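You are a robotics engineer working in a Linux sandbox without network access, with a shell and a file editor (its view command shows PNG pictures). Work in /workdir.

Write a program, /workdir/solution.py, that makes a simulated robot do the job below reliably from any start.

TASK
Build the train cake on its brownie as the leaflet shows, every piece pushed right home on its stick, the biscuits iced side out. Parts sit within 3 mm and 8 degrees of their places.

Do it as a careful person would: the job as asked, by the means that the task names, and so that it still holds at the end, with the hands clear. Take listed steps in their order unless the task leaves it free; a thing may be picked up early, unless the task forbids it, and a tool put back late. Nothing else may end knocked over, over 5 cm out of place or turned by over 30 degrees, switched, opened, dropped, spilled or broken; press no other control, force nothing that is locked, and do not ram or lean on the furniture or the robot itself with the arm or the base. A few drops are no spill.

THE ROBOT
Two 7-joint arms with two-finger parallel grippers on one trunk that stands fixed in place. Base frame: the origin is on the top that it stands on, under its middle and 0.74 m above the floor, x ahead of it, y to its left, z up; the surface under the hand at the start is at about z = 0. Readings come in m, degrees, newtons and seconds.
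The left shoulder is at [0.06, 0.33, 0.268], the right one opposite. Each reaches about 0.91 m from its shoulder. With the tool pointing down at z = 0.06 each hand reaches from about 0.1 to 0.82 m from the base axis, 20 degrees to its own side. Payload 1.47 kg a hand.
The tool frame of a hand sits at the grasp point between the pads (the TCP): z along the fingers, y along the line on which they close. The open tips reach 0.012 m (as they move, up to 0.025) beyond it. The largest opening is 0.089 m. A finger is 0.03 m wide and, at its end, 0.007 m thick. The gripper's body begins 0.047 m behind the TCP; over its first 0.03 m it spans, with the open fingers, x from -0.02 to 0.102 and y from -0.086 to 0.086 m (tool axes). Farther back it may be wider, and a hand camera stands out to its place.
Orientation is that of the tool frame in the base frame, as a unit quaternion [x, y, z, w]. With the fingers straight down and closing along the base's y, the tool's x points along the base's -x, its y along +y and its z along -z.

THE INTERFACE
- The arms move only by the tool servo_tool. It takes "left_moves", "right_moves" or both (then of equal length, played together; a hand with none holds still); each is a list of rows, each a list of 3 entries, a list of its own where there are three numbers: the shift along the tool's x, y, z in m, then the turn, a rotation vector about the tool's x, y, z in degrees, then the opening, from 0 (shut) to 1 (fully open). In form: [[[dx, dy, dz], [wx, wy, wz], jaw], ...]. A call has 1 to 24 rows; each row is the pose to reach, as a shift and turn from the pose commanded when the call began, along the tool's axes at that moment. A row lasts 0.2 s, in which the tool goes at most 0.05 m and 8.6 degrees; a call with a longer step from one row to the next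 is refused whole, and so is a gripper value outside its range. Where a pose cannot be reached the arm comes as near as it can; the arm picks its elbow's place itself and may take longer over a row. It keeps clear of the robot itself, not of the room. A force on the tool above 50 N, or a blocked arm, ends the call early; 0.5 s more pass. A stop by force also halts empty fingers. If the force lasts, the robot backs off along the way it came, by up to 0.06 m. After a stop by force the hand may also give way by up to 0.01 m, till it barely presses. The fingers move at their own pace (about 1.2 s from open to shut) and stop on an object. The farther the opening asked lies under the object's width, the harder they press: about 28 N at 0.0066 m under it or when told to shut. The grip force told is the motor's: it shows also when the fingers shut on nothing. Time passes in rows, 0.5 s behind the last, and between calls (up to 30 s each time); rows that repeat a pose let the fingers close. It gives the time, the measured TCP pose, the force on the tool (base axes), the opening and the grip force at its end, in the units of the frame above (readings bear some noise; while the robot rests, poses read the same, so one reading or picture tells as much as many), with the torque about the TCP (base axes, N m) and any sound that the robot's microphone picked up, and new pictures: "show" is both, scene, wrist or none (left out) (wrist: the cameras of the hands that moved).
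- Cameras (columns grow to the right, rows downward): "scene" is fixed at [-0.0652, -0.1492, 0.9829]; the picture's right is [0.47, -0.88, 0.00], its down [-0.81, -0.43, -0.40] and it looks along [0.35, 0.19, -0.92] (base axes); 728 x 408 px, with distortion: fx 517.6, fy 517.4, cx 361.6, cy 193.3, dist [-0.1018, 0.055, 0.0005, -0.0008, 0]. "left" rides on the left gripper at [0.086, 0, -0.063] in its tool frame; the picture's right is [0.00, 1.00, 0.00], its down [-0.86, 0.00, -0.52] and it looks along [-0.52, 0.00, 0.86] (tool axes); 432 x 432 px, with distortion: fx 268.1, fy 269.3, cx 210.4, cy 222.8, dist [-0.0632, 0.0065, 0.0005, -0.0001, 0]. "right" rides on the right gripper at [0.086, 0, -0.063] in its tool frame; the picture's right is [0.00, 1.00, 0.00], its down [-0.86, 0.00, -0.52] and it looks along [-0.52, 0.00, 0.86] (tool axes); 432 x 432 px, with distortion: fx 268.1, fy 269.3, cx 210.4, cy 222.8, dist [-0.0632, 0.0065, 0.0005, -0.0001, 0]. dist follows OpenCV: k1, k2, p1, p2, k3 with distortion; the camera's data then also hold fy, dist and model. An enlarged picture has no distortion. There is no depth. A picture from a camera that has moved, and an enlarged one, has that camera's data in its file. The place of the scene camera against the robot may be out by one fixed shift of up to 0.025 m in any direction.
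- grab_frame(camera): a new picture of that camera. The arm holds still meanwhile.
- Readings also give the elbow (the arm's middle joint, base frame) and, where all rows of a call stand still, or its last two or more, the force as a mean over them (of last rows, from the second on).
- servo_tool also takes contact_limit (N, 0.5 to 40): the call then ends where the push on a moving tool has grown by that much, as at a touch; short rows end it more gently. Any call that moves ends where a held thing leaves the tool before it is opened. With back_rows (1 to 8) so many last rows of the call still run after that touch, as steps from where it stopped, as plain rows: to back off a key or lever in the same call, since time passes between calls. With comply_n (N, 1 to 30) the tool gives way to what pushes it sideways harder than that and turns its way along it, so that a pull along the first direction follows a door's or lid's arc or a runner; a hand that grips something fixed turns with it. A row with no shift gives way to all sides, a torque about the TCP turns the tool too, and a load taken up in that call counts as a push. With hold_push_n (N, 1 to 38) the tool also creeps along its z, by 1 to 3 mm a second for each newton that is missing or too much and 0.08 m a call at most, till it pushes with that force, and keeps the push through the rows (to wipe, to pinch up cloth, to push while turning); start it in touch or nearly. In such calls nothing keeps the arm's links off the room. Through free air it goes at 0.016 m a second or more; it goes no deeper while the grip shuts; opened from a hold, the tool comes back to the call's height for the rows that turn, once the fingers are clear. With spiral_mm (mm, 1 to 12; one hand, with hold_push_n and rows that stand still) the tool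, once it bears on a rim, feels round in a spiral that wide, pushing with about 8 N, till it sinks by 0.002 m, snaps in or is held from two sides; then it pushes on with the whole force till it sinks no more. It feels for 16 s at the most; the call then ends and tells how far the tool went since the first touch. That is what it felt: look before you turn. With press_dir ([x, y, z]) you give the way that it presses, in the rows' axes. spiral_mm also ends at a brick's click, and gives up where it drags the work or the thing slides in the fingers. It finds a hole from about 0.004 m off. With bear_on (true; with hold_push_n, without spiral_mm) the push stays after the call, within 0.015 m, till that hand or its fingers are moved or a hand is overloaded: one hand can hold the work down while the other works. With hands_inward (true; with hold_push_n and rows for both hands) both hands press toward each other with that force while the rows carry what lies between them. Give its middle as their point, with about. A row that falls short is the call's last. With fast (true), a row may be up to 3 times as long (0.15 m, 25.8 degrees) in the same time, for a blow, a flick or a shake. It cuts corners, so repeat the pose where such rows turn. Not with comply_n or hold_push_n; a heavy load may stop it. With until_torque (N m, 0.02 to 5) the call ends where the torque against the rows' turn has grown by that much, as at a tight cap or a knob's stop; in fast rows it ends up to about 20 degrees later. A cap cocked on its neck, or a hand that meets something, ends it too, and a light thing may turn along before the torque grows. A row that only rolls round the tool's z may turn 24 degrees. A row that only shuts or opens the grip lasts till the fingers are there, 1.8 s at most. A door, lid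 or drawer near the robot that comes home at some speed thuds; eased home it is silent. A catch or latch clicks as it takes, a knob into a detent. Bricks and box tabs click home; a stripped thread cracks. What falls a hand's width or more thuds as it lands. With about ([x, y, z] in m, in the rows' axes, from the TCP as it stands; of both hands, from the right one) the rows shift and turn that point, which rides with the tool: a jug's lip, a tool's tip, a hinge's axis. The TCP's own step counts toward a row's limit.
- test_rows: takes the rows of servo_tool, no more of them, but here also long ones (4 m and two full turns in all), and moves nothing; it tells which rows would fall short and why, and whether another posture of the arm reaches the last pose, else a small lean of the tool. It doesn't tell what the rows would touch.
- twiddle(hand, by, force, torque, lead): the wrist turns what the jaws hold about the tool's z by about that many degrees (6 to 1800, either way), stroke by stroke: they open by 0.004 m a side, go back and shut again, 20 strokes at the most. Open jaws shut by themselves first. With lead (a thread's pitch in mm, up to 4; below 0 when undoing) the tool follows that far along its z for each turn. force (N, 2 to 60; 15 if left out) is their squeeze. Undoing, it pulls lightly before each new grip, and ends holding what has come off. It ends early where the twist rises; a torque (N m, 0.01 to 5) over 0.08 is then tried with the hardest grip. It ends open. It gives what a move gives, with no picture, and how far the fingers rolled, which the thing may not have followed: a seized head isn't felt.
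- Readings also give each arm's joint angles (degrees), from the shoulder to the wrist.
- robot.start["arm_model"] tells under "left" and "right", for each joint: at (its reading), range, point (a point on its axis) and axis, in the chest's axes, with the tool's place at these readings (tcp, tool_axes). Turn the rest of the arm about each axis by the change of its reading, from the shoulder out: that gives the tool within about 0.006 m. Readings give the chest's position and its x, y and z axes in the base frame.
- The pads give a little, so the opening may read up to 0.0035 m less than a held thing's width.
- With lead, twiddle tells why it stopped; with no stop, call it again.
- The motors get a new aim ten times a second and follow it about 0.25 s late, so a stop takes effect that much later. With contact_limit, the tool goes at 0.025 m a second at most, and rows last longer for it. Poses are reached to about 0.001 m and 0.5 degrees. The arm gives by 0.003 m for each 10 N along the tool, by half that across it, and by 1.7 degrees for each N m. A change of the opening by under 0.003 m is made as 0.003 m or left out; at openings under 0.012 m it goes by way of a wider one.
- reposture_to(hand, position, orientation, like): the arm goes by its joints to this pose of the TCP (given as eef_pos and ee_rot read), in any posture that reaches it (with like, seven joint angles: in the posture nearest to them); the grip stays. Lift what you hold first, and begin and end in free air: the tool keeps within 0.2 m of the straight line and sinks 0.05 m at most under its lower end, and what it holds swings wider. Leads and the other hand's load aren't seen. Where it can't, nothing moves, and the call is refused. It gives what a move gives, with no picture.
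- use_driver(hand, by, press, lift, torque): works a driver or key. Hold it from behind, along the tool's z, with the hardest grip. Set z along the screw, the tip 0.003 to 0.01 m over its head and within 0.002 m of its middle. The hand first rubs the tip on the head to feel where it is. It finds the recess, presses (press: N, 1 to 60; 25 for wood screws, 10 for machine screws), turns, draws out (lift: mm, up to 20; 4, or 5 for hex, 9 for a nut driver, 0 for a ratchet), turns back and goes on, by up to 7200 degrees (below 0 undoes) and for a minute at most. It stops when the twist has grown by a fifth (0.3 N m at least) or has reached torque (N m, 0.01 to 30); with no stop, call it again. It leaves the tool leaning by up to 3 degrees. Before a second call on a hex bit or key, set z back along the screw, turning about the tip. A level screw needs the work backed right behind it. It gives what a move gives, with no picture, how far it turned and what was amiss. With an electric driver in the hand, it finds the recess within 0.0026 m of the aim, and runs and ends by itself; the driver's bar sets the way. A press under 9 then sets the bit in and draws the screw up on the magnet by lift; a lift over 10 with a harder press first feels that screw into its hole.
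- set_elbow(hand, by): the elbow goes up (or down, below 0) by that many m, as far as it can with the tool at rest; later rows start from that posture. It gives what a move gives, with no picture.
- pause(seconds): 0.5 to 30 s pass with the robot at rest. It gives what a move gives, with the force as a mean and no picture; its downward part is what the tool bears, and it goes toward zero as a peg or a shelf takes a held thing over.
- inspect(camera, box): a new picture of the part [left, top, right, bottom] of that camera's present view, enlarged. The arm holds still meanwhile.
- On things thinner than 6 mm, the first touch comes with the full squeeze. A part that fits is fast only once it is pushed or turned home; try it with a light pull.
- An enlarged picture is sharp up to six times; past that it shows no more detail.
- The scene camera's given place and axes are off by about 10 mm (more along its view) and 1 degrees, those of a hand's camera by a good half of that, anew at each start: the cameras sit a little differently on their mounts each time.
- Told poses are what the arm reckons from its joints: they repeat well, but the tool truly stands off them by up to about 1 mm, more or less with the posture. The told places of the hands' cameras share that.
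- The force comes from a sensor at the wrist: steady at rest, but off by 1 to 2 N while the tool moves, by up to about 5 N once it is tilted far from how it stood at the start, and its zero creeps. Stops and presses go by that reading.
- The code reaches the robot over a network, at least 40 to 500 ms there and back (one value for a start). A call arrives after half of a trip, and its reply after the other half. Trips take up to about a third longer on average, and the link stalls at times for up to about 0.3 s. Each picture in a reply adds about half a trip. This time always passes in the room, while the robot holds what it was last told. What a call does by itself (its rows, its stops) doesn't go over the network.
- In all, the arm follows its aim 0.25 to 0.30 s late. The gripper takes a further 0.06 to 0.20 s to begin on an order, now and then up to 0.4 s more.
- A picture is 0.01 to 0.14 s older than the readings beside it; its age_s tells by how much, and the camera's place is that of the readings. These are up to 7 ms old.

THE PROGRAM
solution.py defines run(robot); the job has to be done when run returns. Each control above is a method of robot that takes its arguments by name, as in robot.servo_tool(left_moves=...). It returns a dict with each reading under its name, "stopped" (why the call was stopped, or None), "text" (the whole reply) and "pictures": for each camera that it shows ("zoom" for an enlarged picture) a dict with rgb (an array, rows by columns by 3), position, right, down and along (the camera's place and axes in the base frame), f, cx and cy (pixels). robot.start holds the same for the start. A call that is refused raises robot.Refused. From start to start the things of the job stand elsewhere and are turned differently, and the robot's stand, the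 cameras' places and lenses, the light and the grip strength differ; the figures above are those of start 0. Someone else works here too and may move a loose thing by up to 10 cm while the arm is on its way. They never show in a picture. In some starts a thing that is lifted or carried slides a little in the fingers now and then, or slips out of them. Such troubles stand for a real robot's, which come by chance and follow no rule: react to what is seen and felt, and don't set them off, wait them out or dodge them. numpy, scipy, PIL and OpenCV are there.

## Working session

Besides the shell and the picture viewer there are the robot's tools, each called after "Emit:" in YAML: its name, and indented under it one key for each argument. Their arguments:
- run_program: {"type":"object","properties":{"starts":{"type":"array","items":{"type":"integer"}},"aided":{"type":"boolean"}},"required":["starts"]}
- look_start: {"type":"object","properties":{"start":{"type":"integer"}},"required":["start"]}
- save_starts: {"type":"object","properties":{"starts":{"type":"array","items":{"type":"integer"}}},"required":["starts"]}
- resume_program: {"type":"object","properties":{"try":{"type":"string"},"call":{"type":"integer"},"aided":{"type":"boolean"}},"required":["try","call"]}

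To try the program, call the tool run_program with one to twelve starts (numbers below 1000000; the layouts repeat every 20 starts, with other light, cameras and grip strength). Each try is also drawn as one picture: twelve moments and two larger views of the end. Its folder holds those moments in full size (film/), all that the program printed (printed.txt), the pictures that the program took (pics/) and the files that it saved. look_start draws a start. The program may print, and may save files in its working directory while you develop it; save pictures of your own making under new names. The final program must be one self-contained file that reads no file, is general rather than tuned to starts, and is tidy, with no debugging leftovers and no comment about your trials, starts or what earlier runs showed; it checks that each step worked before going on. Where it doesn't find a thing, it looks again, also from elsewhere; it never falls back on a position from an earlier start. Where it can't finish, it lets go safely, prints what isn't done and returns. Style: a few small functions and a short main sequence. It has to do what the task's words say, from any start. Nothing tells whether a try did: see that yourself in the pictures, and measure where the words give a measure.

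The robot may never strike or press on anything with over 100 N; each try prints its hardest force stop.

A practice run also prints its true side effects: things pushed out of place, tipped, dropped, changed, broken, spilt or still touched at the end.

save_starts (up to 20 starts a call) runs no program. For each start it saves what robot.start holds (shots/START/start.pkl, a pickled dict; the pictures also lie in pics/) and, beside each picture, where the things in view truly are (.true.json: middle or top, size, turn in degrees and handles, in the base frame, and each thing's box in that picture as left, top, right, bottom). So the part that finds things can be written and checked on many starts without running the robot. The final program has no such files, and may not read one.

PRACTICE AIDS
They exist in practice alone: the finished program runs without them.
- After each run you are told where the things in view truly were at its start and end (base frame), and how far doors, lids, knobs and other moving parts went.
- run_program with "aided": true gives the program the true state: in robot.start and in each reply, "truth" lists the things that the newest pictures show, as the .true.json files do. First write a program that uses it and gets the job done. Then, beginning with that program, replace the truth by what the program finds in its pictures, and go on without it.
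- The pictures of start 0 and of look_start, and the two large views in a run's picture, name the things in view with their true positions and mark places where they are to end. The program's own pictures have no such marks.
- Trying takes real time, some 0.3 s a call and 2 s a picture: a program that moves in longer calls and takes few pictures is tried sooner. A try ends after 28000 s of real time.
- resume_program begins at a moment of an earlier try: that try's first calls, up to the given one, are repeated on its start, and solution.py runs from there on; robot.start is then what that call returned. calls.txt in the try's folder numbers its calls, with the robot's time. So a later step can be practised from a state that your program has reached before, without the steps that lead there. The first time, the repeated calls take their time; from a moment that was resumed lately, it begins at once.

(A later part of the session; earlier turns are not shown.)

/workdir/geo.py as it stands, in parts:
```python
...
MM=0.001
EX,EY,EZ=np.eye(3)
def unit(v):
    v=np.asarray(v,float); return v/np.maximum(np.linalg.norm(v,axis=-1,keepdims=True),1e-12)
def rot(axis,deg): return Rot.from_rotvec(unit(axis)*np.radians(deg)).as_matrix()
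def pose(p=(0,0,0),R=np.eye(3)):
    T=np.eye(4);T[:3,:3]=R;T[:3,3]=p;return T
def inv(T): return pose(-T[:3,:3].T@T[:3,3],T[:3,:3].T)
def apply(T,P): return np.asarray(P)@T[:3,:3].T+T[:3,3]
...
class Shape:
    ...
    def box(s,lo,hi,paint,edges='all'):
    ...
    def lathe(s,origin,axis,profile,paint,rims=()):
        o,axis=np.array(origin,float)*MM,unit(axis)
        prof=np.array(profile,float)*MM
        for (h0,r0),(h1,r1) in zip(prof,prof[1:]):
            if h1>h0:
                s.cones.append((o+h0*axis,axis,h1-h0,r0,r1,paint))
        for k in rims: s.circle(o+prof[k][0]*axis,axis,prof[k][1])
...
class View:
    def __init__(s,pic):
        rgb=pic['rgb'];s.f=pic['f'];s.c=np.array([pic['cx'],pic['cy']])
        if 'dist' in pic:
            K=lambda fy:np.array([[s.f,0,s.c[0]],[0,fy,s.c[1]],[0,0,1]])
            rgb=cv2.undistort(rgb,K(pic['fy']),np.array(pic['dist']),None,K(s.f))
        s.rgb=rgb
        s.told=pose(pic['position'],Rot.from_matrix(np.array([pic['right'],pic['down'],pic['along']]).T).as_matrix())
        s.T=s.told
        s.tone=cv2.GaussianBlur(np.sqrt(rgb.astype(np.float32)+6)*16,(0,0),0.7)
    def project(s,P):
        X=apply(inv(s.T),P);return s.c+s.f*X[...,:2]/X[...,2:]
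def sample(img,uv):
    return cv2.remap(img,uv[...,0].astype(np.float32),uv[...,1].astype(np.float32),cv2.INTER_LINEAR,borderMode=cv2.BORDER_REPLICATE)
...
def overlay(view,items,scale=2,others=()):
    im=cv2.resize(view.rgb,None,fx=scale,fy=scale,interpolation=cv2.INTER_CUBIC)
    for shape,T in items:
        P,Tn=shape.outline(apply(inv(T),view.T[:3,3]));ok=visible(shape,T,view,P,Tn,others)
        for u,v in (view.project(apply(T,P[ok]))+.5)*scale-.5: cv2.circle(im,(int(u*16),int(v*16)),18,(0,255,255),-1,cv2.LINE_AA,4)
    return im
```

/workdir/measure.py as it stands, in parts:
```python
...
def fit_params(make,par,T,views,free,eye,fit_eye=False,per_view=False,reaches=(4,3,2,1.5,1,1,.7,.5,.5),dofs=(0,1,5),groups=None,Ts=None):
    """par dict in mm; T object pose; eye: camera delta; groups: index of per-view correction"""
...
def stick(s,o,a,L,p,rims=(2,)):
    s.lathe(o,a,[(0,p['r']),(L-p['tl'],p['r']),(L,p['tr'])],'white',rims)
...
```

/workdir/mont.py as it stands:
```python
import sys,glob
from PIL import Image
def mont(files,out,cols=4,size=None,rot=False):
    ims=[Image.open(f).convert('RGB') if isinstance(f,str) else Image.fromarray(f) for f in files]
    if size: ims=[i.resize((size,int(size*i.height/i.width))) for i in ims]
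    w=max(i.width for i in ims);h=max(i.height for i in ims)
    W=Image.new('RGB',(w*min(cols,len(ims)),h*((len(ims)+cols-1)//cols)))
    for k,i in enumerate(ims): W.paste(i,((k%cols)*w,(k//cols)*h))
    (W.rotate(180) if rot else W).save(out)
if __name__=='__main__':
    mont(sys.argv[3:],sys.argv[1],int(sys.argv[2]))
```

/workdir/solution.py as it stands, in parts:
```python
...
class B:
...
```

View /workdir/v/a.png

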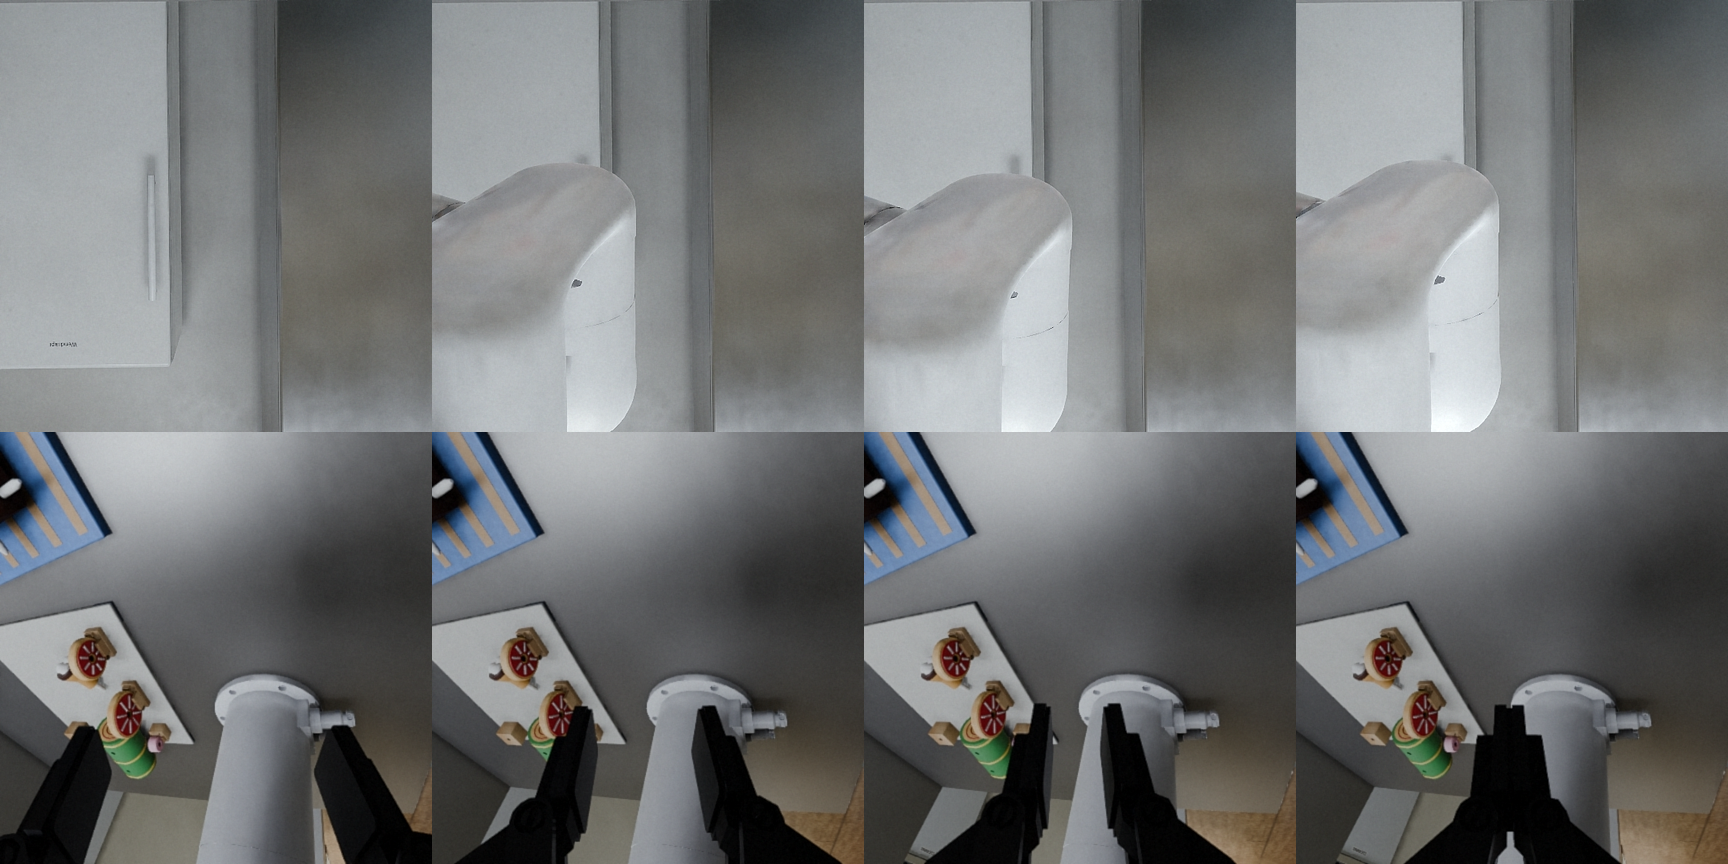

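View /workdir/v/b.png

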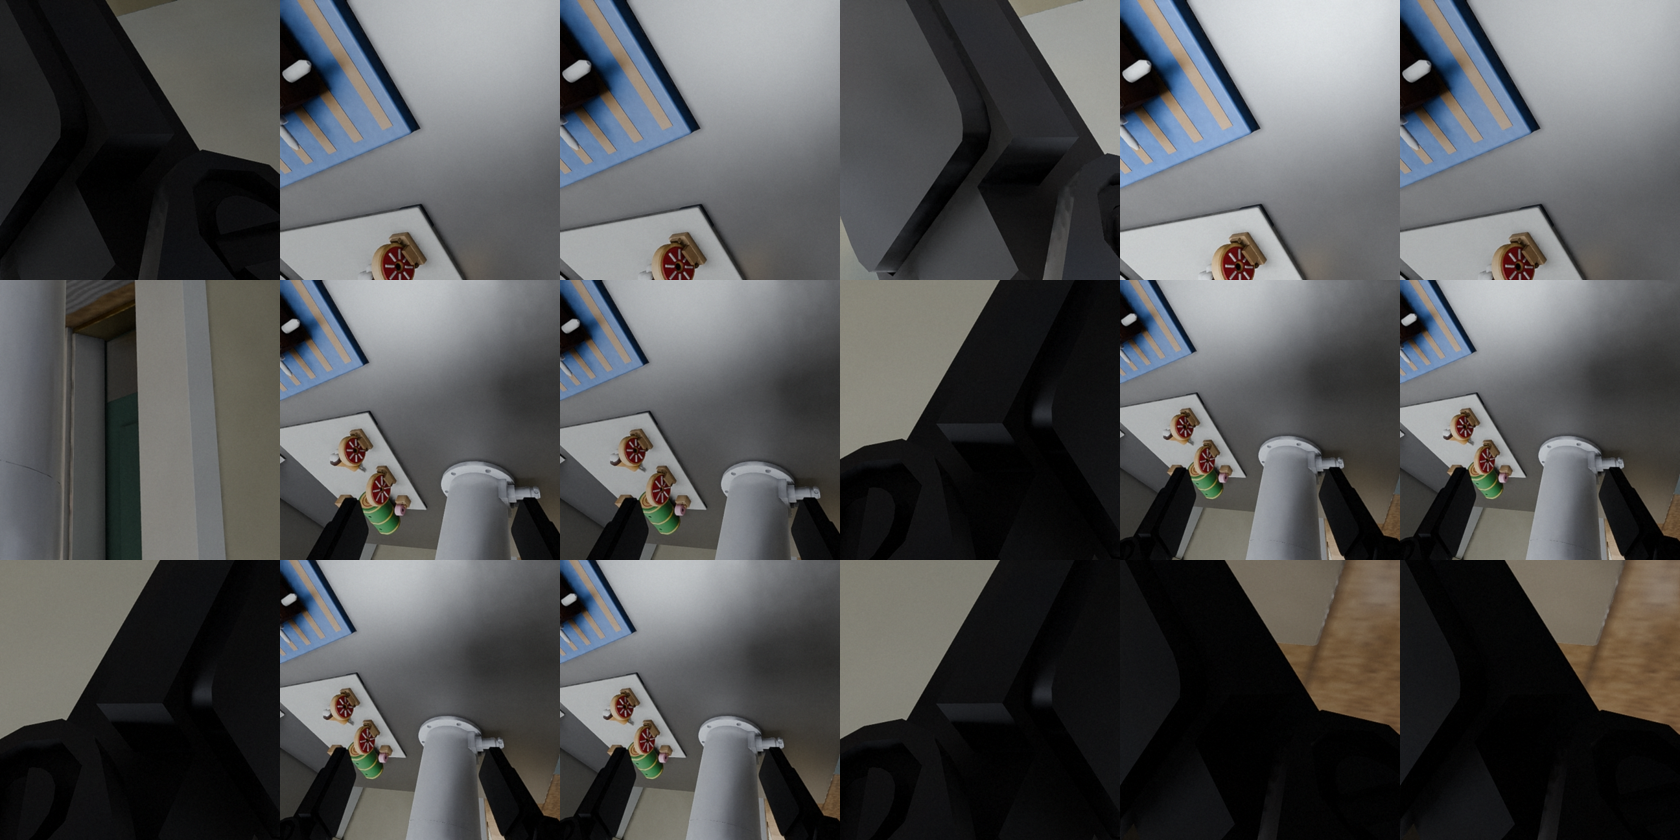

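```bash
cd /workdir
cat > lib1.py <<'E'
import pickle
DOWN=np.diag([-1.,1,-1]);OUT=np.diag([1.,-1,-1])
MOUNT=pose([0.0864,0,-0.0633],np.array([[0,-0.8562,-0.5166],[1,0,0],[0,-0.5166,0.8562]]))
MOUNT[:3,:3]=Rot.from_matrix(MOUNT[:3,:3]).as_matrix()
def angle(A,B): return np.degrees(Rot.from_matrix(A[:3,:3].T@B[:3,:3]).magnitude())
def shift(v): return pose(v)
def hand_rot(az,tilt=0): return rot(EZ,az)@rot(EY,tilt)@OUT
def view_pose(target,az,tilt,dist,off=0):
    R=hand_rot(az,tilt);a=R@MOUNT[:3,:3]@rot(EX,off)@EZ
    return pose(np.array(target)-a*dist-R@MOUNT[:3,3],R)
def between(A,B,step=.045,turn=8.):
    rv=Rot.from_matrix(A[:3,:3].T@B[:3,:3]).as_rotvec()
    n=int(max(1,np.ceil(np.linalg.norm(B[:3,3]-A[:3,3])/step),np.ceil(angle(A,B)/turn)))
    return [pose(A[:3,3]+(B[:3,3]-A[:3,3])*i/n,A[:3,:3]@Rot.from_rotvec(rv*i/n).as_matrix()) for i in range(1,n+1)]
class Arm:
    def __init__(s,robot,side):
        s.robot,s.side=robot,side;s.read=robot.start;s.jaw=1.
        s.base=np.array(robot.start['arm_model'][side]['point'][0])*[1,1,0];s.shots=[]
    @property
    def T(s): return pose(s.read[s.side+'_eef_pos'],Rot.from_quat(s.read[s.side+'_ee_rot']).as_matrix())
    def get(s,k): return np.array(s.read[s.side+'_'+k])
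    def polar(s,T):
        d=T[:3,3]-s.base;th=np.arctan2(d[1],d[0]);R=rot(EZ,-np.degrees(th))@T[:3,:3]
        ax=np.cross(-EZ,R[:,2]);sw=unit(ax)*np.arccos(np.clip(-R[2,2],-1,1))
        x=Rot.from_rotvec(-sw).apply(R[:,0])
        return np.array([np.hypot(*d[:2]),th,d[2],sw[0],sw[1],np.arctan2(x[1],x[0])])
    def unpolar(s,q):
        Z=rot(EZ,np.degrees(q[1]))
        return pose(s.base+Z@[q[0],0,q[2]],Z@Rot.from_rotvec([q[3],q[4],0]).as_matrix()@rot(EZ,np.degrees(q[5]))@OUT)
    def arc(s,A,B,step=.045,turn=8.):
        a,b=s.polar(A),s.polar(B);n=1
        while True:
            w=[s.unpolar(a+(b-a)*i/n) for i in range(n+1)]
            k=max(max(np.linalg.norm(p[:3,3]-q[:3,3])/step,angle(p,q)/turn) for p,q in zip(w,w[1:]))
            if k<=1: return w[1:]
            n=int(n*k)+1
    def rows(s,origin,way,jaw=None):
        M=[inv(origin)@T for T in way]
        return [[m[:3,3].tolist(),Rot.from_matrix(m[:3,:3]).as_rotvec(degrees=True).tolist(),s.jaw if jaw is None else jaw] for m in M]
    def follow(s,way,**kw):
        origin=s.T
        for k in range(0,len(way),24):
            part=way[k:k+24]
            s.read=s.robot.servo_tool(**{s.side+'_moves':s.rows(origin,part)},**kw);origin=part[-1]
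            if s.read['stopped']: print(s.side,'stopped:',s.read['stopped']);return False
            if np.linalg.norm(s.T[:3,3]-origin[:3,3])>.012 and 'hold_push_n' not in kw: print(s.side,'short',s.T[:3,3],origin[:3,3],s.get('joint angles'),s.read['text'][-300:]);return False
        return True
    def swing(s,T): return s.follow(s.arc(s.T,T))
    def line(s,T,step=.03,**kw): return s.follow(between(s.T,T,step),**kw)
    def travel(s,T,z=.24):
        A=s.T.copy();A[2,3]=max(A[2,3],z);B=T.copy();B[2,3]=max(B[2,3],z)
        return s.follow(between(s.T,A)+s.arc(A,B)+between(B,T))
    def grip(s,w):
        s.jaw=float(np.clip(w/.0888,0,1));s.follow([s.T]);return s.get('opening'),s.get('grasp_force')
    def test(s,way):
        return s.robot.test_rows(**{s.side+'_moves':s.rows(s.T,way)})['text']
    def park(s): s.travel(s.unpolar(np.array([.36,np.radians(65)*np.sign(s.base[1]),.3,0,0,s.polar(s.T)[5]*.3])))
    def rest(s,t=.5): s.read=s.robot.pause(seconds=t)
    def snap(s,tag,target=None,half=None):
        if target is None: pic=s.robot.grab_frame(camera=s.side)['pictures'][s.side]
        else:
            c=apply(inv(s.T@MOUNT),target)
            u=210.4+268*c[0]/c[2];v=222.8+269*c[1]/c[2];w=np.clip(268*half/c[2],36,216)
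            u=np.clip(u,w,432-w);v=np.clip(v,w,432-w)
            pic=s.robot.inspect(camera=s.side,box=[int(max(0,u-w)),int(max(0,v-w)),int(min(432,u+w)),int(min(432,v+w))])['pictures']['zoom']
        s.shots.append(dict(tag=tag,hand=s.side,pic=pic,last={k:v for k,v in s.read.items() if k not in('pictures','text')}))
        return pic
def save(*arms): pickle.dump([x for a in arms for x in a.shots],open('shots.pkl','wb'))
E
cat geo.py lib1.py > solution.py; cat >> solution.py <<'E'
def run(robot):
    L,R=Arm(robot,'left'),Arm(robot,'right')
    L.park()
    C=np.array([0.253,0.019,0.03])
    for az,tilt,d in [(180,-25,0.34),(180,10,0.3),(90,10,0.3),(0,-10,0.3),(-90,10,0.3)]:
        R.travel(view_pose(C,az,tilt,d,5),.2);R.rest();print(R.get('joint angles'),np.degrees(R.polar(R.T)[5]))
        R.snap(f'chassis{az}_{tilt}z',C,0.14)
    P={'cab':([0.313,-0.115,0.042],0.06),'roof':([0.377,-0.226,0.019],0.05),'gum':([0.375,-0.309,0.028],0.04),'choc':([0.264,-0.301,0.035],0.04),
       'small':([0.195,-0.133,0.033],0.04),'large':([0.192,-0.218,0.038],0.042),'ring':([0.189,-0.298,0.027],0.03)}
    C=np.array([0.3,-0.22,0.02])
    for az,tilt,d in [(-70,35,0.34),(20,15,0.32),(90,30,0.32)]:
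        R.travel(view_pose(C,az,tilt,d,8),.2);R.rest();print(R.get('joint angles'),np.degrees(R.polar(R.T)[5]))
        R.snap(f'board{az}_{tilt}')
        for k,(p,w) in P.items(): R.snap(f'{k}{az}_{tilt}',p,w)
    R.travel(pose([.33,-.2,.2],hand_rot(90)))
    for j in (1,.75,.5,.25,0):
        print(j,R.grip(j*.0888));R.rest();print(R.get('opening'))
        R.snap(f'fing{j}')
    L.travel(pose([.33,.22,.3],hand_rot(90,59)));L.rest()
    for j in (1,0.3):
      for az in (90,0):
        R.swing(pose([0.33,-0.15,0.15],hand_rot(az)));R.grip(j*.0888);L.rest()
        L.snap(f'grip{j}_{az}')
        L.snap(f'grip{j}_{az}z',[.33,-.15,.24],.11)
    save(L,R)
E
```

```text
(no output)
```

Emit:
run_program:
  starts: [0]

```text
start 0: the program ran to its end; ended at 115 s after 85 calls; force stops 0; side effects: none; picture: runs/007_start0/film.png
truly, at the start (base frame, m): brownie chassis middle [0.253, 0.019, 0.069], turned -89.0 degrees; small biscuit wheel middle [0.208, 0.186, 0.037], turned -94.0 degrees; large biscuit wheel middle [0.214, 0.27, 0.043], turned -94.0 degrees; ring sweet middle [0.219, 0.35, 0.035], turned -94.0 degrees; small biscuit wheel middle [0.195, -0.133, 0.037], turned -92.0 degrees; large biscuit wheel middle [0.192, -0.218, 0.043], turned -92.0 degrees; ring sweet middle [0.189, -0.298, 0.035], turned -92.0 degrees; swiss roll boiler middle [0.277, 0.355, 0.033], turned -10.0 degrees; chocolate biscuit middle [0.264, -0.301, 0.04], turned -92.0 degrees; cake cab middle [0.313, -0.115, 0.042], turned 125.0 degrees; chocolate roof middle [0.377, -0.226, 0.019], turned 58.0 degrees; wafer funnel middle [0.26, 0.228, 0.019], turned 11.0 degrees; gumdrop dome middle [0.375, -0.309, 0.028], turned 13.0 degrees; train cake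 leaflet middle [0.539, -0.007, 0.133], turned -90.0 degrees; second train cake board middle [0.272, -0.221, 0.016], turned -92.0 degrees; first train cake board middle [0.293, 0.265, 0.016], turned -94.0 degrees
truly, at the end (base frame, m): brownie chassis middle [0.253, 0.019, 0.069], turned -89.0 degrees; small biscuit wheel middle [0.208, 0.186, 0.037], turned -94.0 degrees; large biscuit wheel middle [0.214, 0.27, 0.043], turned -94.0 degrees; ring sweet middle [0.219, 0.35, 0.035], turned -94.0 degrees; small biscuit wheel middle [0.195, -0.133, 0.037], turned -92.0 degrees; large biscuit wheel middle [0.192, -0.218, 0.043], turned -92.0 degrees; ring sweet middle [0.189, -0.298, 0.035], turned -92.0 degrees; swiss roll boiler middle [0.277, 0.355, 0.033], turned -10.0 degrees; chocolate biscuit middle [0.264, -0.301, 0.04], turned -92.0 degrees; cake cab middle [0.313, -0.115, 0.042], turned 125.0 degrees; chocolate roof middle [0.377, -0.226, 0.019], turned 58.0 degrees; wafer funnel middle [0.26, 0.228, 0.019], turned 11.0 degrees; gumdrop dome middle [0.375, -0.309, 0.028], turned 13.0 degrees; second train cake board middle [0.272, -0.221, 0.016], turned -92.0 degrees; train cake leaflet middle [0.539, -0.007, 0.133], turned -90.0 degrees; first train cake board middle [0.293, 0.265, 0.016], turned -94.0 degrees
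[ 103.7    5.6  -60.7  105.3   21.4   91.1 -140.9] 124.42058451046927
[109.2 -24.4 -28.4 138.7 -23.7  63.9 -86.3] 107.59728316077585
[101.2   9.4 -35.7 106.7   1.3  74.8 -25.2] 24.332482228375873
[ 95.3 -18.8 -28.1 132.6 -20.4  61.8  77.6] -59.996649314234034
[ 74.3 -36.6 -21.3 150.2  -8.3  56.2 150. ] -144.32057236544645
[ 59.6 -54.9 -74.4 133.5 -19.4  82.3  77.1] -58.565307642281304
[112.  -44.4 -70.7 121.2 -33.3  92.1  36.4] -3.530671792552129
[155.5 -40.2 -82.3 118.5 -41.9 103.    0. ] 42.86932521315293
1 (array(0.0888), array(0.1))
0.0888
0.75 (array(0.0668), array(0.1))
0.0668
0.5 (array(0.0449), array(0.))
0.0449
0.25 (array(0.022), array(0.))
0.022
0 (array(0.), array(22.8))
0.0
```

```bash
cd /workdir; python -c "
from mont import *
import pickle
S=pickle.load(open('runs/007_start0/shots.pkl','rb'))
g=lambda ks:[s['pic']['rgb'] for k in ks for s in S if s['tag'].startswith(k)]
mont([s['pic']['rgb'][::-1,::-1] for s in S if s['tag'].startswith('grip') and s['tag'][-1]=='z']+[s['pic']['rgb'][::-1,::-1] for s in S if s['tag'].startswith('grip1') and s['tag'][-1]!='z'],'v/a.png',3)
mont(g(['cab','roof','gum','choc','large','ring']),'v/b.png',6,280)
"
```

```text
(no output)
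```

View /workdir/v/a.png

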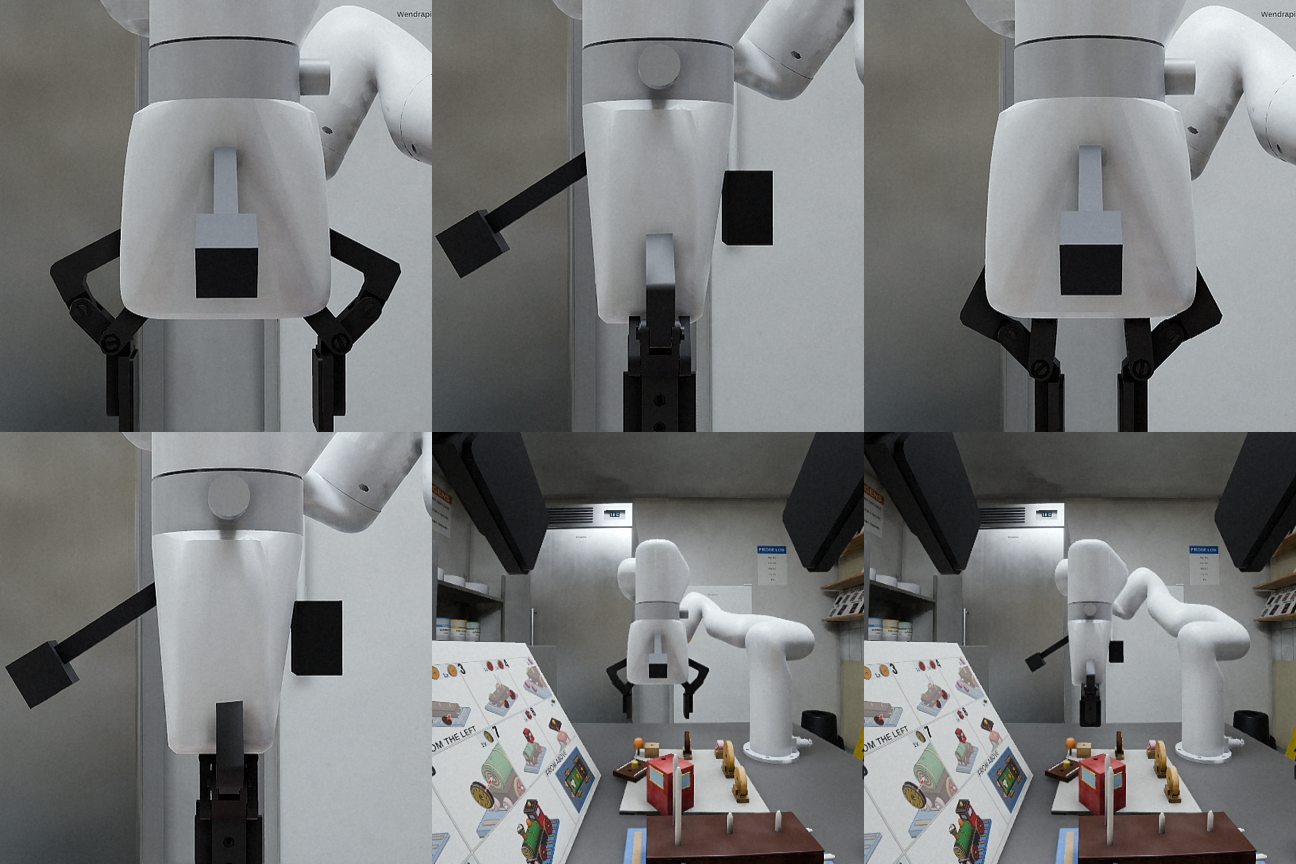

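View /workdir/v/b.png

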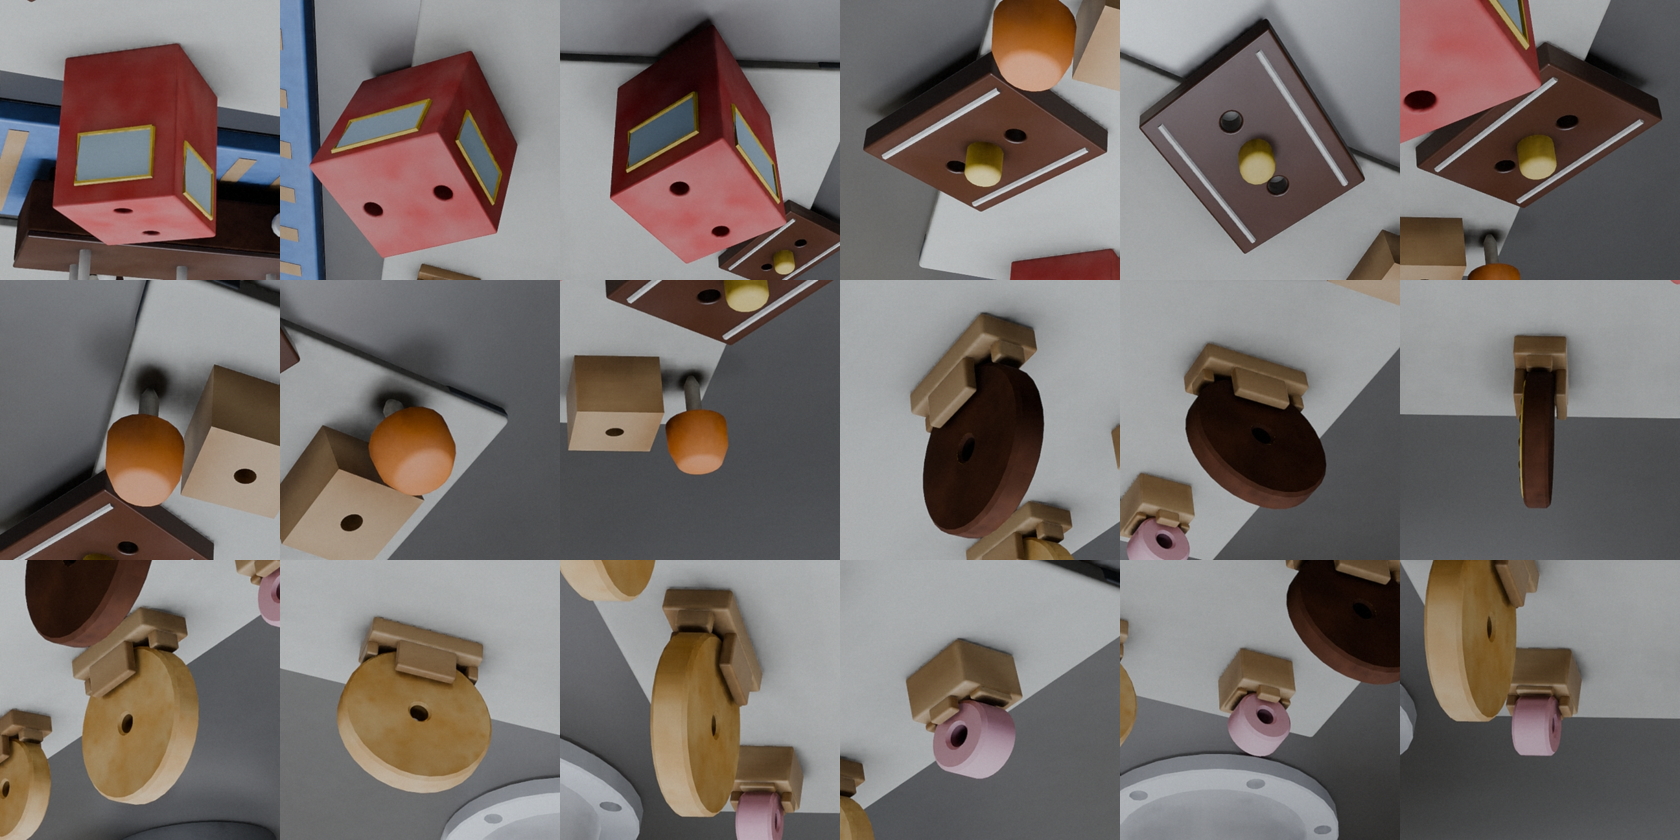

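```bash
cd /workdir; export OMP_NUM_THREADS=1 OPENBLAS_NUM_THREADS=1; sed -i "s/s.c=np.array(\[pic\['cx'\],pic\['cy'\]\])/s.c=np.array([pic['cx'],pic['cy']])-.5/" geo.py; cat > m3.py <<'E'
from measure import *
par,T,eyeL=pickle.load(open('ch2.pkl','rb'))
S=pickle.load(open('runs/007_start0/shots.pkl','rb'))
V=[View(s['pic']) for s in S if s['tag'].startswith('chassis')]
T2,eyeR,Ts=fit_params(chassis,par,T,V,[],np.eye(4),True,False,reaches=(8,8,6,6,4,3,2,1.5,1,.7,.5),dofs=range(6))
pickle.dump((eyeL,eyeR),open('eyes.pkl','wb'))
ims=[]
for tag in('grip1_90','grip1_0','grip0.3_90','grip0.3_0'):
    v=View([s for s in S if s['tag']==tag][0]['pic']);v.T=v.told@eyeL
    vz=View([s for s in S if s['tag']==tag+'z'][0]['pic']);vz.T=vz.told@eyeL
    xs=np.arange(-110,110,.5);zs=np.arange(330,-40,-.5)
    X,Z=np.meshgrid(xs,zs);P=np.stack([.33+X*MM,-.15+0*X,.15+Z*MM],-1)
    im=sample(v.rgb,v.project(P));uv=vz.project(P);ok=((uv>1)&(uv<430)).all(-1);im[ok]=sample(vz.rgb,uv)[ok]
    im=(255*(im/255)**.6).astype(np.uint8)
    for x in range(-100,101,20): c=int((x+110)*2);im[::3,c]=(255,0,0) if x==0 else (0,160,255);cv2.putText(im,str(x),(c-10,735),0,.35,(255,0,0))
    for z in range(-20,321,20): r=int((330-z)*2);im[r,::3]=(255,0,0) if z==0 else (0,160,255);cv2.putText(im,str(z),(0,r-2),0,.35,(255,0,0))
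    ims.append(im)
mont(ims,'v/a.png',4)
E
python m3.py
```

```text
median res mm 0.162 pos [250.97  19.17  -0.82] eul [  -0.15   -0.13 -179.2 ] eye [-1.59 -5.03 -0.88] [-0.43  0.29  0.11]
```

View /workdir/v/a.png

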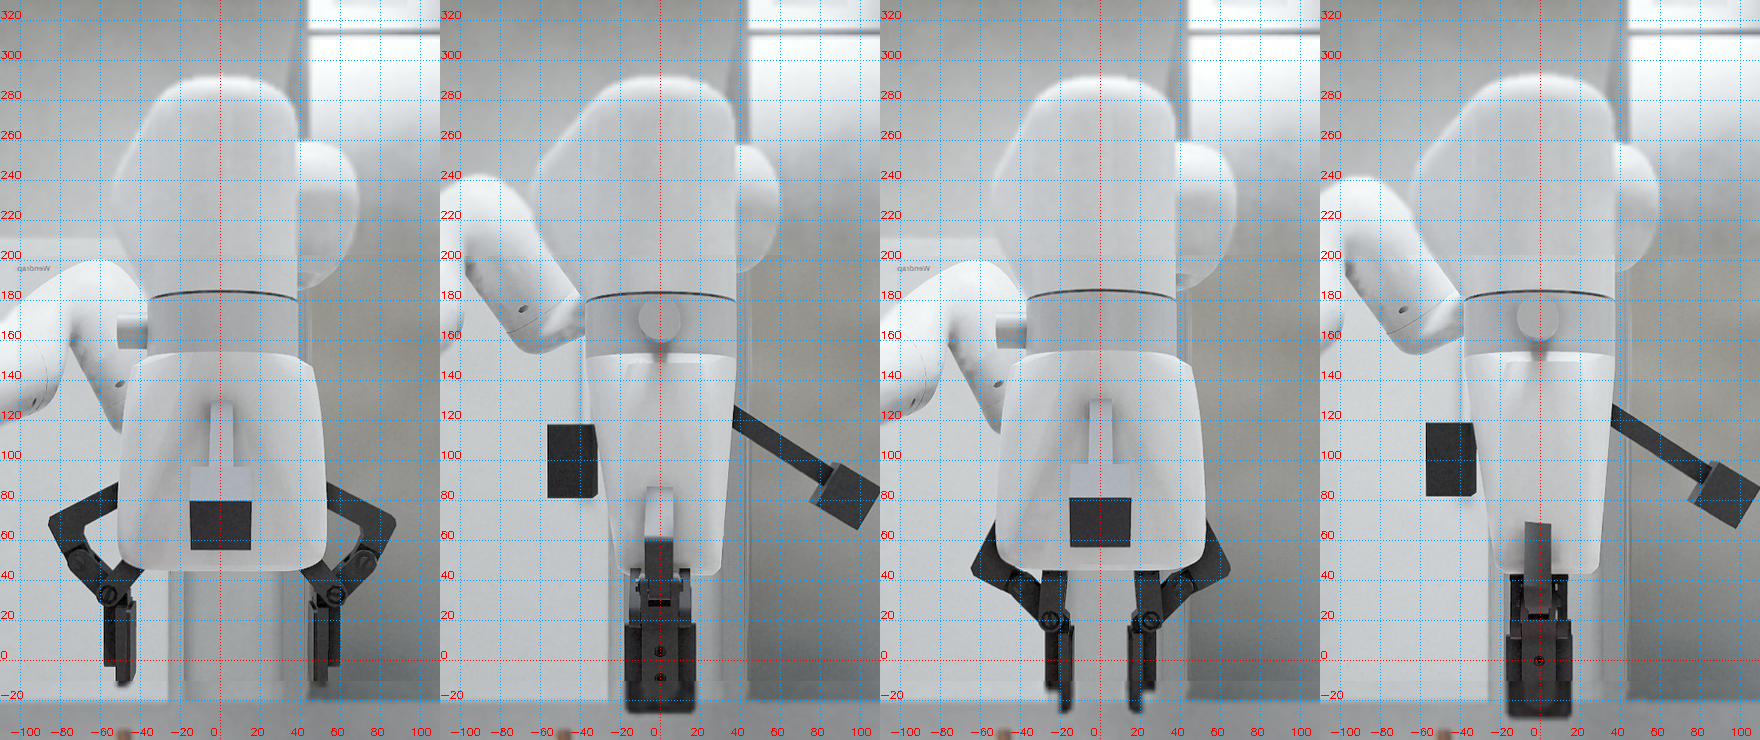

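```bash
cd /workdir; export OMP_NUM_THREADS=1 OPENBLAS_NUM_THREADS=1
cat > m4.py <<'E'
from measure import *
import sys
eyeL,eyeR=pickle.load(open('eyes.pkl','rb'))
S=pickle.load(open('runs/005_start0/shots.pkl','rb'))+pickle.load(open('runs/007_start0/shots.pkl','rb'))
def views(k):
    out=[];last=None
    for s in S:
        if s['tag'].startswith(k) and s['tag'][len(k)] in '-0123456789':
            if last is not None and np.linalg.norm(last-s['pic']['position'])<.005: continue
            last=s['pic']['position'];v=View(s['pic']);v.told=v.told@(eyeL if s['hand']=='left' else eyeR);v.T=v.told;out.append(v)
    return out
def disc(body,ice):
    def make(p):
        s=Shape(2);R,h,c=p['R'],p['h'],p['c']
        s.lathe([0,0,0],EZ,[(-h,R-c),(-h+c,R),(h-c,R),(h,R-c)],body,(1,2) if ice else (0,1,2,3))
        if ice:
            s.lathe([0,0,h],EZ,[(0,p['ri']),(p['hi'],p['ri'])],ice,(1,))
            s.lathe([0,0,h+p['hi']],EZ,[(0,p['rj']),(.05,p['rj'])],'dark' if body=='brown' else body,(1,))
        else: s.lathe([0,0,h],EZ,[(0,p['rh']),(.05,p['rh'])],'dark',(1,))
        s.lathe([0,0,-h],-EZ,[(0,p['rh']),(.05,p['rh'])],'dark',(1,))
        return s
    return make
def cab(p):
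    s=Shape(2.5);s.box([-p['a'],-p['b'],0],[p['a'],p['b'],p['h']],'red')
    for sg in(1,-1):
        s.lathe([p['hx'],sg*p['hy'],p['h']],EZ,[(0,p['rh']),(.05,p['rh'])],'dark',(1,))
        for e,paint,g in((0,'yellow',1),(p['fr'],'glass',1.05)):
            s.box([sg*p['a'],-p['wb']+e,p['z0']+e],[sg*(p['a']+g),p['wb']-e,p['z1']-e],paint)
            s.box([-p['wa']+e,sg*p['b'],p['z0']+e],[p['wa']-e,sg*(p['b']+g),p['z1']-e],paint)
    return s
def roof(p):
    s=Shape(2);s.box([-p['a'],-p['b'],0],[p['a'],p['b'],p['h']],'brown')
    s.lathe([p['kx'],0,p['h']],EZ,[(0,p['kr']),(p['kh']-p['h']-2,p['kr']),(p['kh']-p['h'],p['kr']-1.5)],'yellow',(0,2))
    for sg in(1,-1):
        s.lathe([p['hx'],sg*p['hy'],p['h']],EZ,[(0,p['rh']),(.05,p['rh'])],'dark',(1,))
        s.box([sg*p['lx']-p['lw'],-p['ly'],p['h']],[sg*p['lx']+p['lw'],p['ly'],p['h']+1],'white')
    return s
def gum(p):
    s=Shape(1.5);s.lathe([0,0,0],EZ,[(0,p['r0']),(p['h1'],p['r1']),(p['h2'],p['r2']),(p['h3'],p['r3'])],'orange',(0,3))
    stick(s,[0,0,0],-EZ,p['L'],dict(r=3,tl=4.2,tr=1.2));return s
def funnel(p):
    s=Shape(1.5);s.lathe([0,0,0],EZ,[(0,p['r0']),(p['h1'],p['r1']),(p['h2'],p['r2'])],'tan',(0,))
    s.lathe([0,0,0],EZ,[(p['h2'],p['r3']),(p['h3'],p['r3'])],'brown',(0,1))
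    s.cones.append((EZ*p['h3']*MM,EZ,7*MM,12*MM,10*MM,'white'))
    stick(s,[0,0,0],-EZ,p['L'],dict(r=3,tl=4.2,tr=1.2));return s
def boiler(p):
    s=Shape(2.5);s.lathe([0,0,0],EX,[(-p['l'],p['R']),(p['l'],p['R'])],'green',(0,1))
    for x in(-p['bx'],p['b0'],p['bx']): s.lathe([x,0,0],EX,[(-p['bw'],p['Rb']),(p['bw'],p['Rb'])],'yellow',(0,1))
    for sg in(1,-1): s.lathe([sg*p['l'],0,0],sg*EX,[(0,p['re']),(.3,p['re'])],'tan',(1,))
    for x in(p['h1'],p['h2']): s.lathe([x,0,p['R']-.3],EZ,[(0,p['rh']),(.35,p['rh'])],'dark',(1,))
    stick(s,[p['l'],0,p['sz']],EX,p['L'],dict(r=3,tl=4.2,tr=1.2));return s
up=lambda yaw:rot(EZ,yaw-90)@rot(EY,90)
J={'large':(disc('tan','red'),dict(R=27,h=4.5,c=1,ri=24,hi=.8,rj=5,rh=3.5),pose([.191,-.218,.043],up(-92)),(0,1,2,3,4)),
'small':(disc('tan','red'),dict(R=21,h=4.5,c=1,ri=18,hi=.8,rj=5,rh=3.5),pose([.194,-.133,.037],up(-92)),(0,1,2,3,4)),
'choc':(disc('brown','yellow'),dict(R=24,h=4,c=1,ri=21,hi=.8,rj=4.5,rh=3.5),pose([.263,-.301,.040],up(-92)),(0,1,2,3,4)),
'ring':(disc('pink',None),dict(R=10.5,h=6.5,c=1,rh=3.5),pose([.188,-.298,.035],up(-92)),(0,1,2,3,4)),
'cab':(cab,dict(a=25,b=27,h=68,hx=0,hy=16,rh=3.5,wa=17,wb=19,z0=36,z1=60,fr=2),pose([.312,-.115,.008],rot(EZ,35)),(0,1,5)),
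'roof':(roof,dict(a=28,b=35,h=9,kx=0,kr=6,kh=22,hx=0,hy=16,rh=3.8,lx=21,lw=1,ly=31),pose([.376,-.226,.008],rot(EZ,-32)),(0,1,5)),
'gum':(gum,dict(r0=11.5,h1=8,r1=11.3,h2=17,r2=9.5,h3=22,r3=6,L=18),pose([.374,-.309,.026]),(0,1,2)),
'funnel':(funnel,dict(r0=9,h1=16,r1=9,h2=31,r2=15.5,r3=16,h3=36,L=17),pose([.2565,.2405,.016],rot(EZ,-79)@rot(EY,78)),(0,1,2,3,4)),
'boiler':(boiler,dict(l=52,R=26,bx=46,b0=0,bw=2,Rb=26.6,re=22,h1=27,h2=-27,rh=3.5,sz=0,L=16),pose([.2775,.363,.0325],rot(EZ,-100)),range(6))}
ims=[]
for k in sys.argv[1:]:
    make,par,T,dofs=J[k];V=views(k);print(k,len(V))
    T,_,_=fit_params(make,par,T,V,[],np.eye(4),reaches=(4,3,2),dofs=dofs)
    T,_,Ts=fit_params(make,par,T,V,list(par),np.eye(4),False,True,reaches=(2.5,2,2,1.5,1,.7,.5),dofs=dofs)
    ims+=[overlay(V[i],[(make(par),T)],1) for i in(0,1,-3,-2)]
mont(ims,'v/a.png',4)
E
python m4.py large choc ring cab | grep -v "^median.*eye \[0. 0. 0.\] \[0. 0. 0.\]xx"; cp v/a.png v/b.png; python m4.py roof gum funnel boiler; cp v/a.png v/c.png; python m4.py small
```

```text
large 6
median res mm 0.757 pos [ 190.03 -217.99   43.65] eul [ -0.3   88.69 178.02] eye [0. 0. 0.] [-0.  0.  0.]
median res mm 0.135 pos [ 190.41 -217.66   43.23] eul [-179.56   89.76   -1.69] eye [0. 0. 0.] [ 0.  0. -0.]
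{'R': 27.83, 'h': 4.11, 'c': 0.07, 'ri': 24.51, 'hi': 1.52, 'rj': 4.53, 'rh': 3.31}
choc 6
median res mm 0.654 pos [ 261.69 -300.77   40.56] eul [  0.11  89.27 177.54] eye [0. 0. 0.] [-0.  0. -0.]
median res mm 0.132 pos [ 262.3  -300.41   39.87] eul [179.78  88.94  -1.66] eye [0. 0. 0.] [ 0.  0. -0.]
{'R': 24.75, 'h': 3.3, 'c': -0.48, 'ri': 21.85, 'hi': 1.48, 'rj': 4.61, 'rh': 3.37}
ring 6
median res mm 0.39 pos [ 187.31 -297.62   35.03] eul [ -0.24  89.82 177.84] eye [0. 0. 0.] [-0.  0.  0.]
median res mm 0.08 pos [ 187.3  -297.43   34.62] eul [  0.65  89.81 178.46] eye [0. 0. 0.] [ 0.  0. -0.]
{'R': 10.97, 'h': 6.53, 'c': 1.2, 'rh': 4.19}
cab 6
median res mm 0.749 pos [ 311.73 -115.22    8.  ] eul [ 0.    0.   35.64] eye [0. 0. 0.] [-0.  0.  0.]
median res mm 0.147 pos [ 311.41 -115.4     8.  ] eul [ 0.    0.   35.13] eye [ 0. -0. -0.] [ 0.  0. -0.]
{'a': 25.58, 'b': 27.76, 'h': 67.09, 'hx': -0.08, 'hy': 15.95, 'rh': 3.67, 'wa': 16.78, 'wb': 18.66, 'z0': 36.02, 'z1': 59.03, 'fr': 1.64}
roof 6
median res mm 0.314 pos [ 374.96 -225.69    8.  ] eul [  0.     0.   -32.28] eye [ 0. -0. -0.] [0. 0. 0.]
median res mm 0.114 pos [ 375.1  -225.74    8.  ] eul [  0.    0.  -32.3] eye [ 0.  0. -0.] [-0.  0.  0.]
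{'a': 27.58, 'b': 34.66, 'h': 9.26, 'kx': 0.06, 'kr': 6.37, 'kh': 21.51, 'hx': -0.04, 'hy': 16.12, 'rh': 3.98, 'lx': 21.0, 'lw': 1.0, 'ly': 31.0}
gum 6
median res mm 0.53 pos [ 373.06 -308.8    27.26] eul [-0.  0.  0.] eye [ 0. -0. -0.] [0. 0. 0.]
median res mm 0.076 pos [ 372.85 -308.55   28.07] eul [-0.  0.  0.] eye [0. 0. 0.] [-0.  0. -0.]
{'r0': 11.33, 'h1': 10.39, 'r1': 10.91, 'h2': 16.45, 'r2': 8.37, 'h3': 17.17, 'r3': 7.82, 'L': 20.76}
funnel 5
median res mm 0.685 pos [257.23 238.33  17.19] eul [  1.21  77.94 -79.02] eye [-0. -0. -0.] [ 0. -0.  0.]
median res mm 0.087 pos [257.46 237.49  17.79] eul [  1.41  78.48 -78.95] eye [-0. -0.  0.] [ 0. -0. -0.]
{'r0': 8.99, 'h1': 18.02, 'r1': 9.02, 'h2': 33.5, 'r2': 15.77, 'r3': 16.2, 'h3': 34.04, 'L': 20.01}
boiler 5
median res mm 0.386 pos [277.62 362.63  33.86] eul [  1.09   0.14 -99.75] eye [0. 0. 0.] [-0.  0.  0.]
median res mm 0.064 pos [277.04 362.51  33.33] eul [ -0.18   0.03 -99.58] eye [0. 0. 0.] [ 0. -0. -0.]
{'l': 51.91, 'R': 26.96, 'bx': 45.97, 'b0': 0.02, 'bw': 2.09, 'Rb': 27.64, 're': 22.38, 'h1': 27.14, 'h2': -26.61, 'rh': 3.35, 'sz': 2.05, 'L': 16.09}
small 6
median res mm 0.746 pos [ 193.37 -133.1    37.94] eul [ -0.67  89.41 178.71] eye [-0.  0.  0.] [-0. -0. -0.]
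median res mm 0.14 pos [ 193.71 -132.84   37.42] eul [-179.17   89.87   -1.32] eye [0. 0. 0.] [ 0.  0. -0.]
{'R': 21.88, 'h': 4.25, 'c': 0.22, 'ri': 18.59, 'hi': 1.4, 'rj': 4.56, 'rh': 3.21}
```

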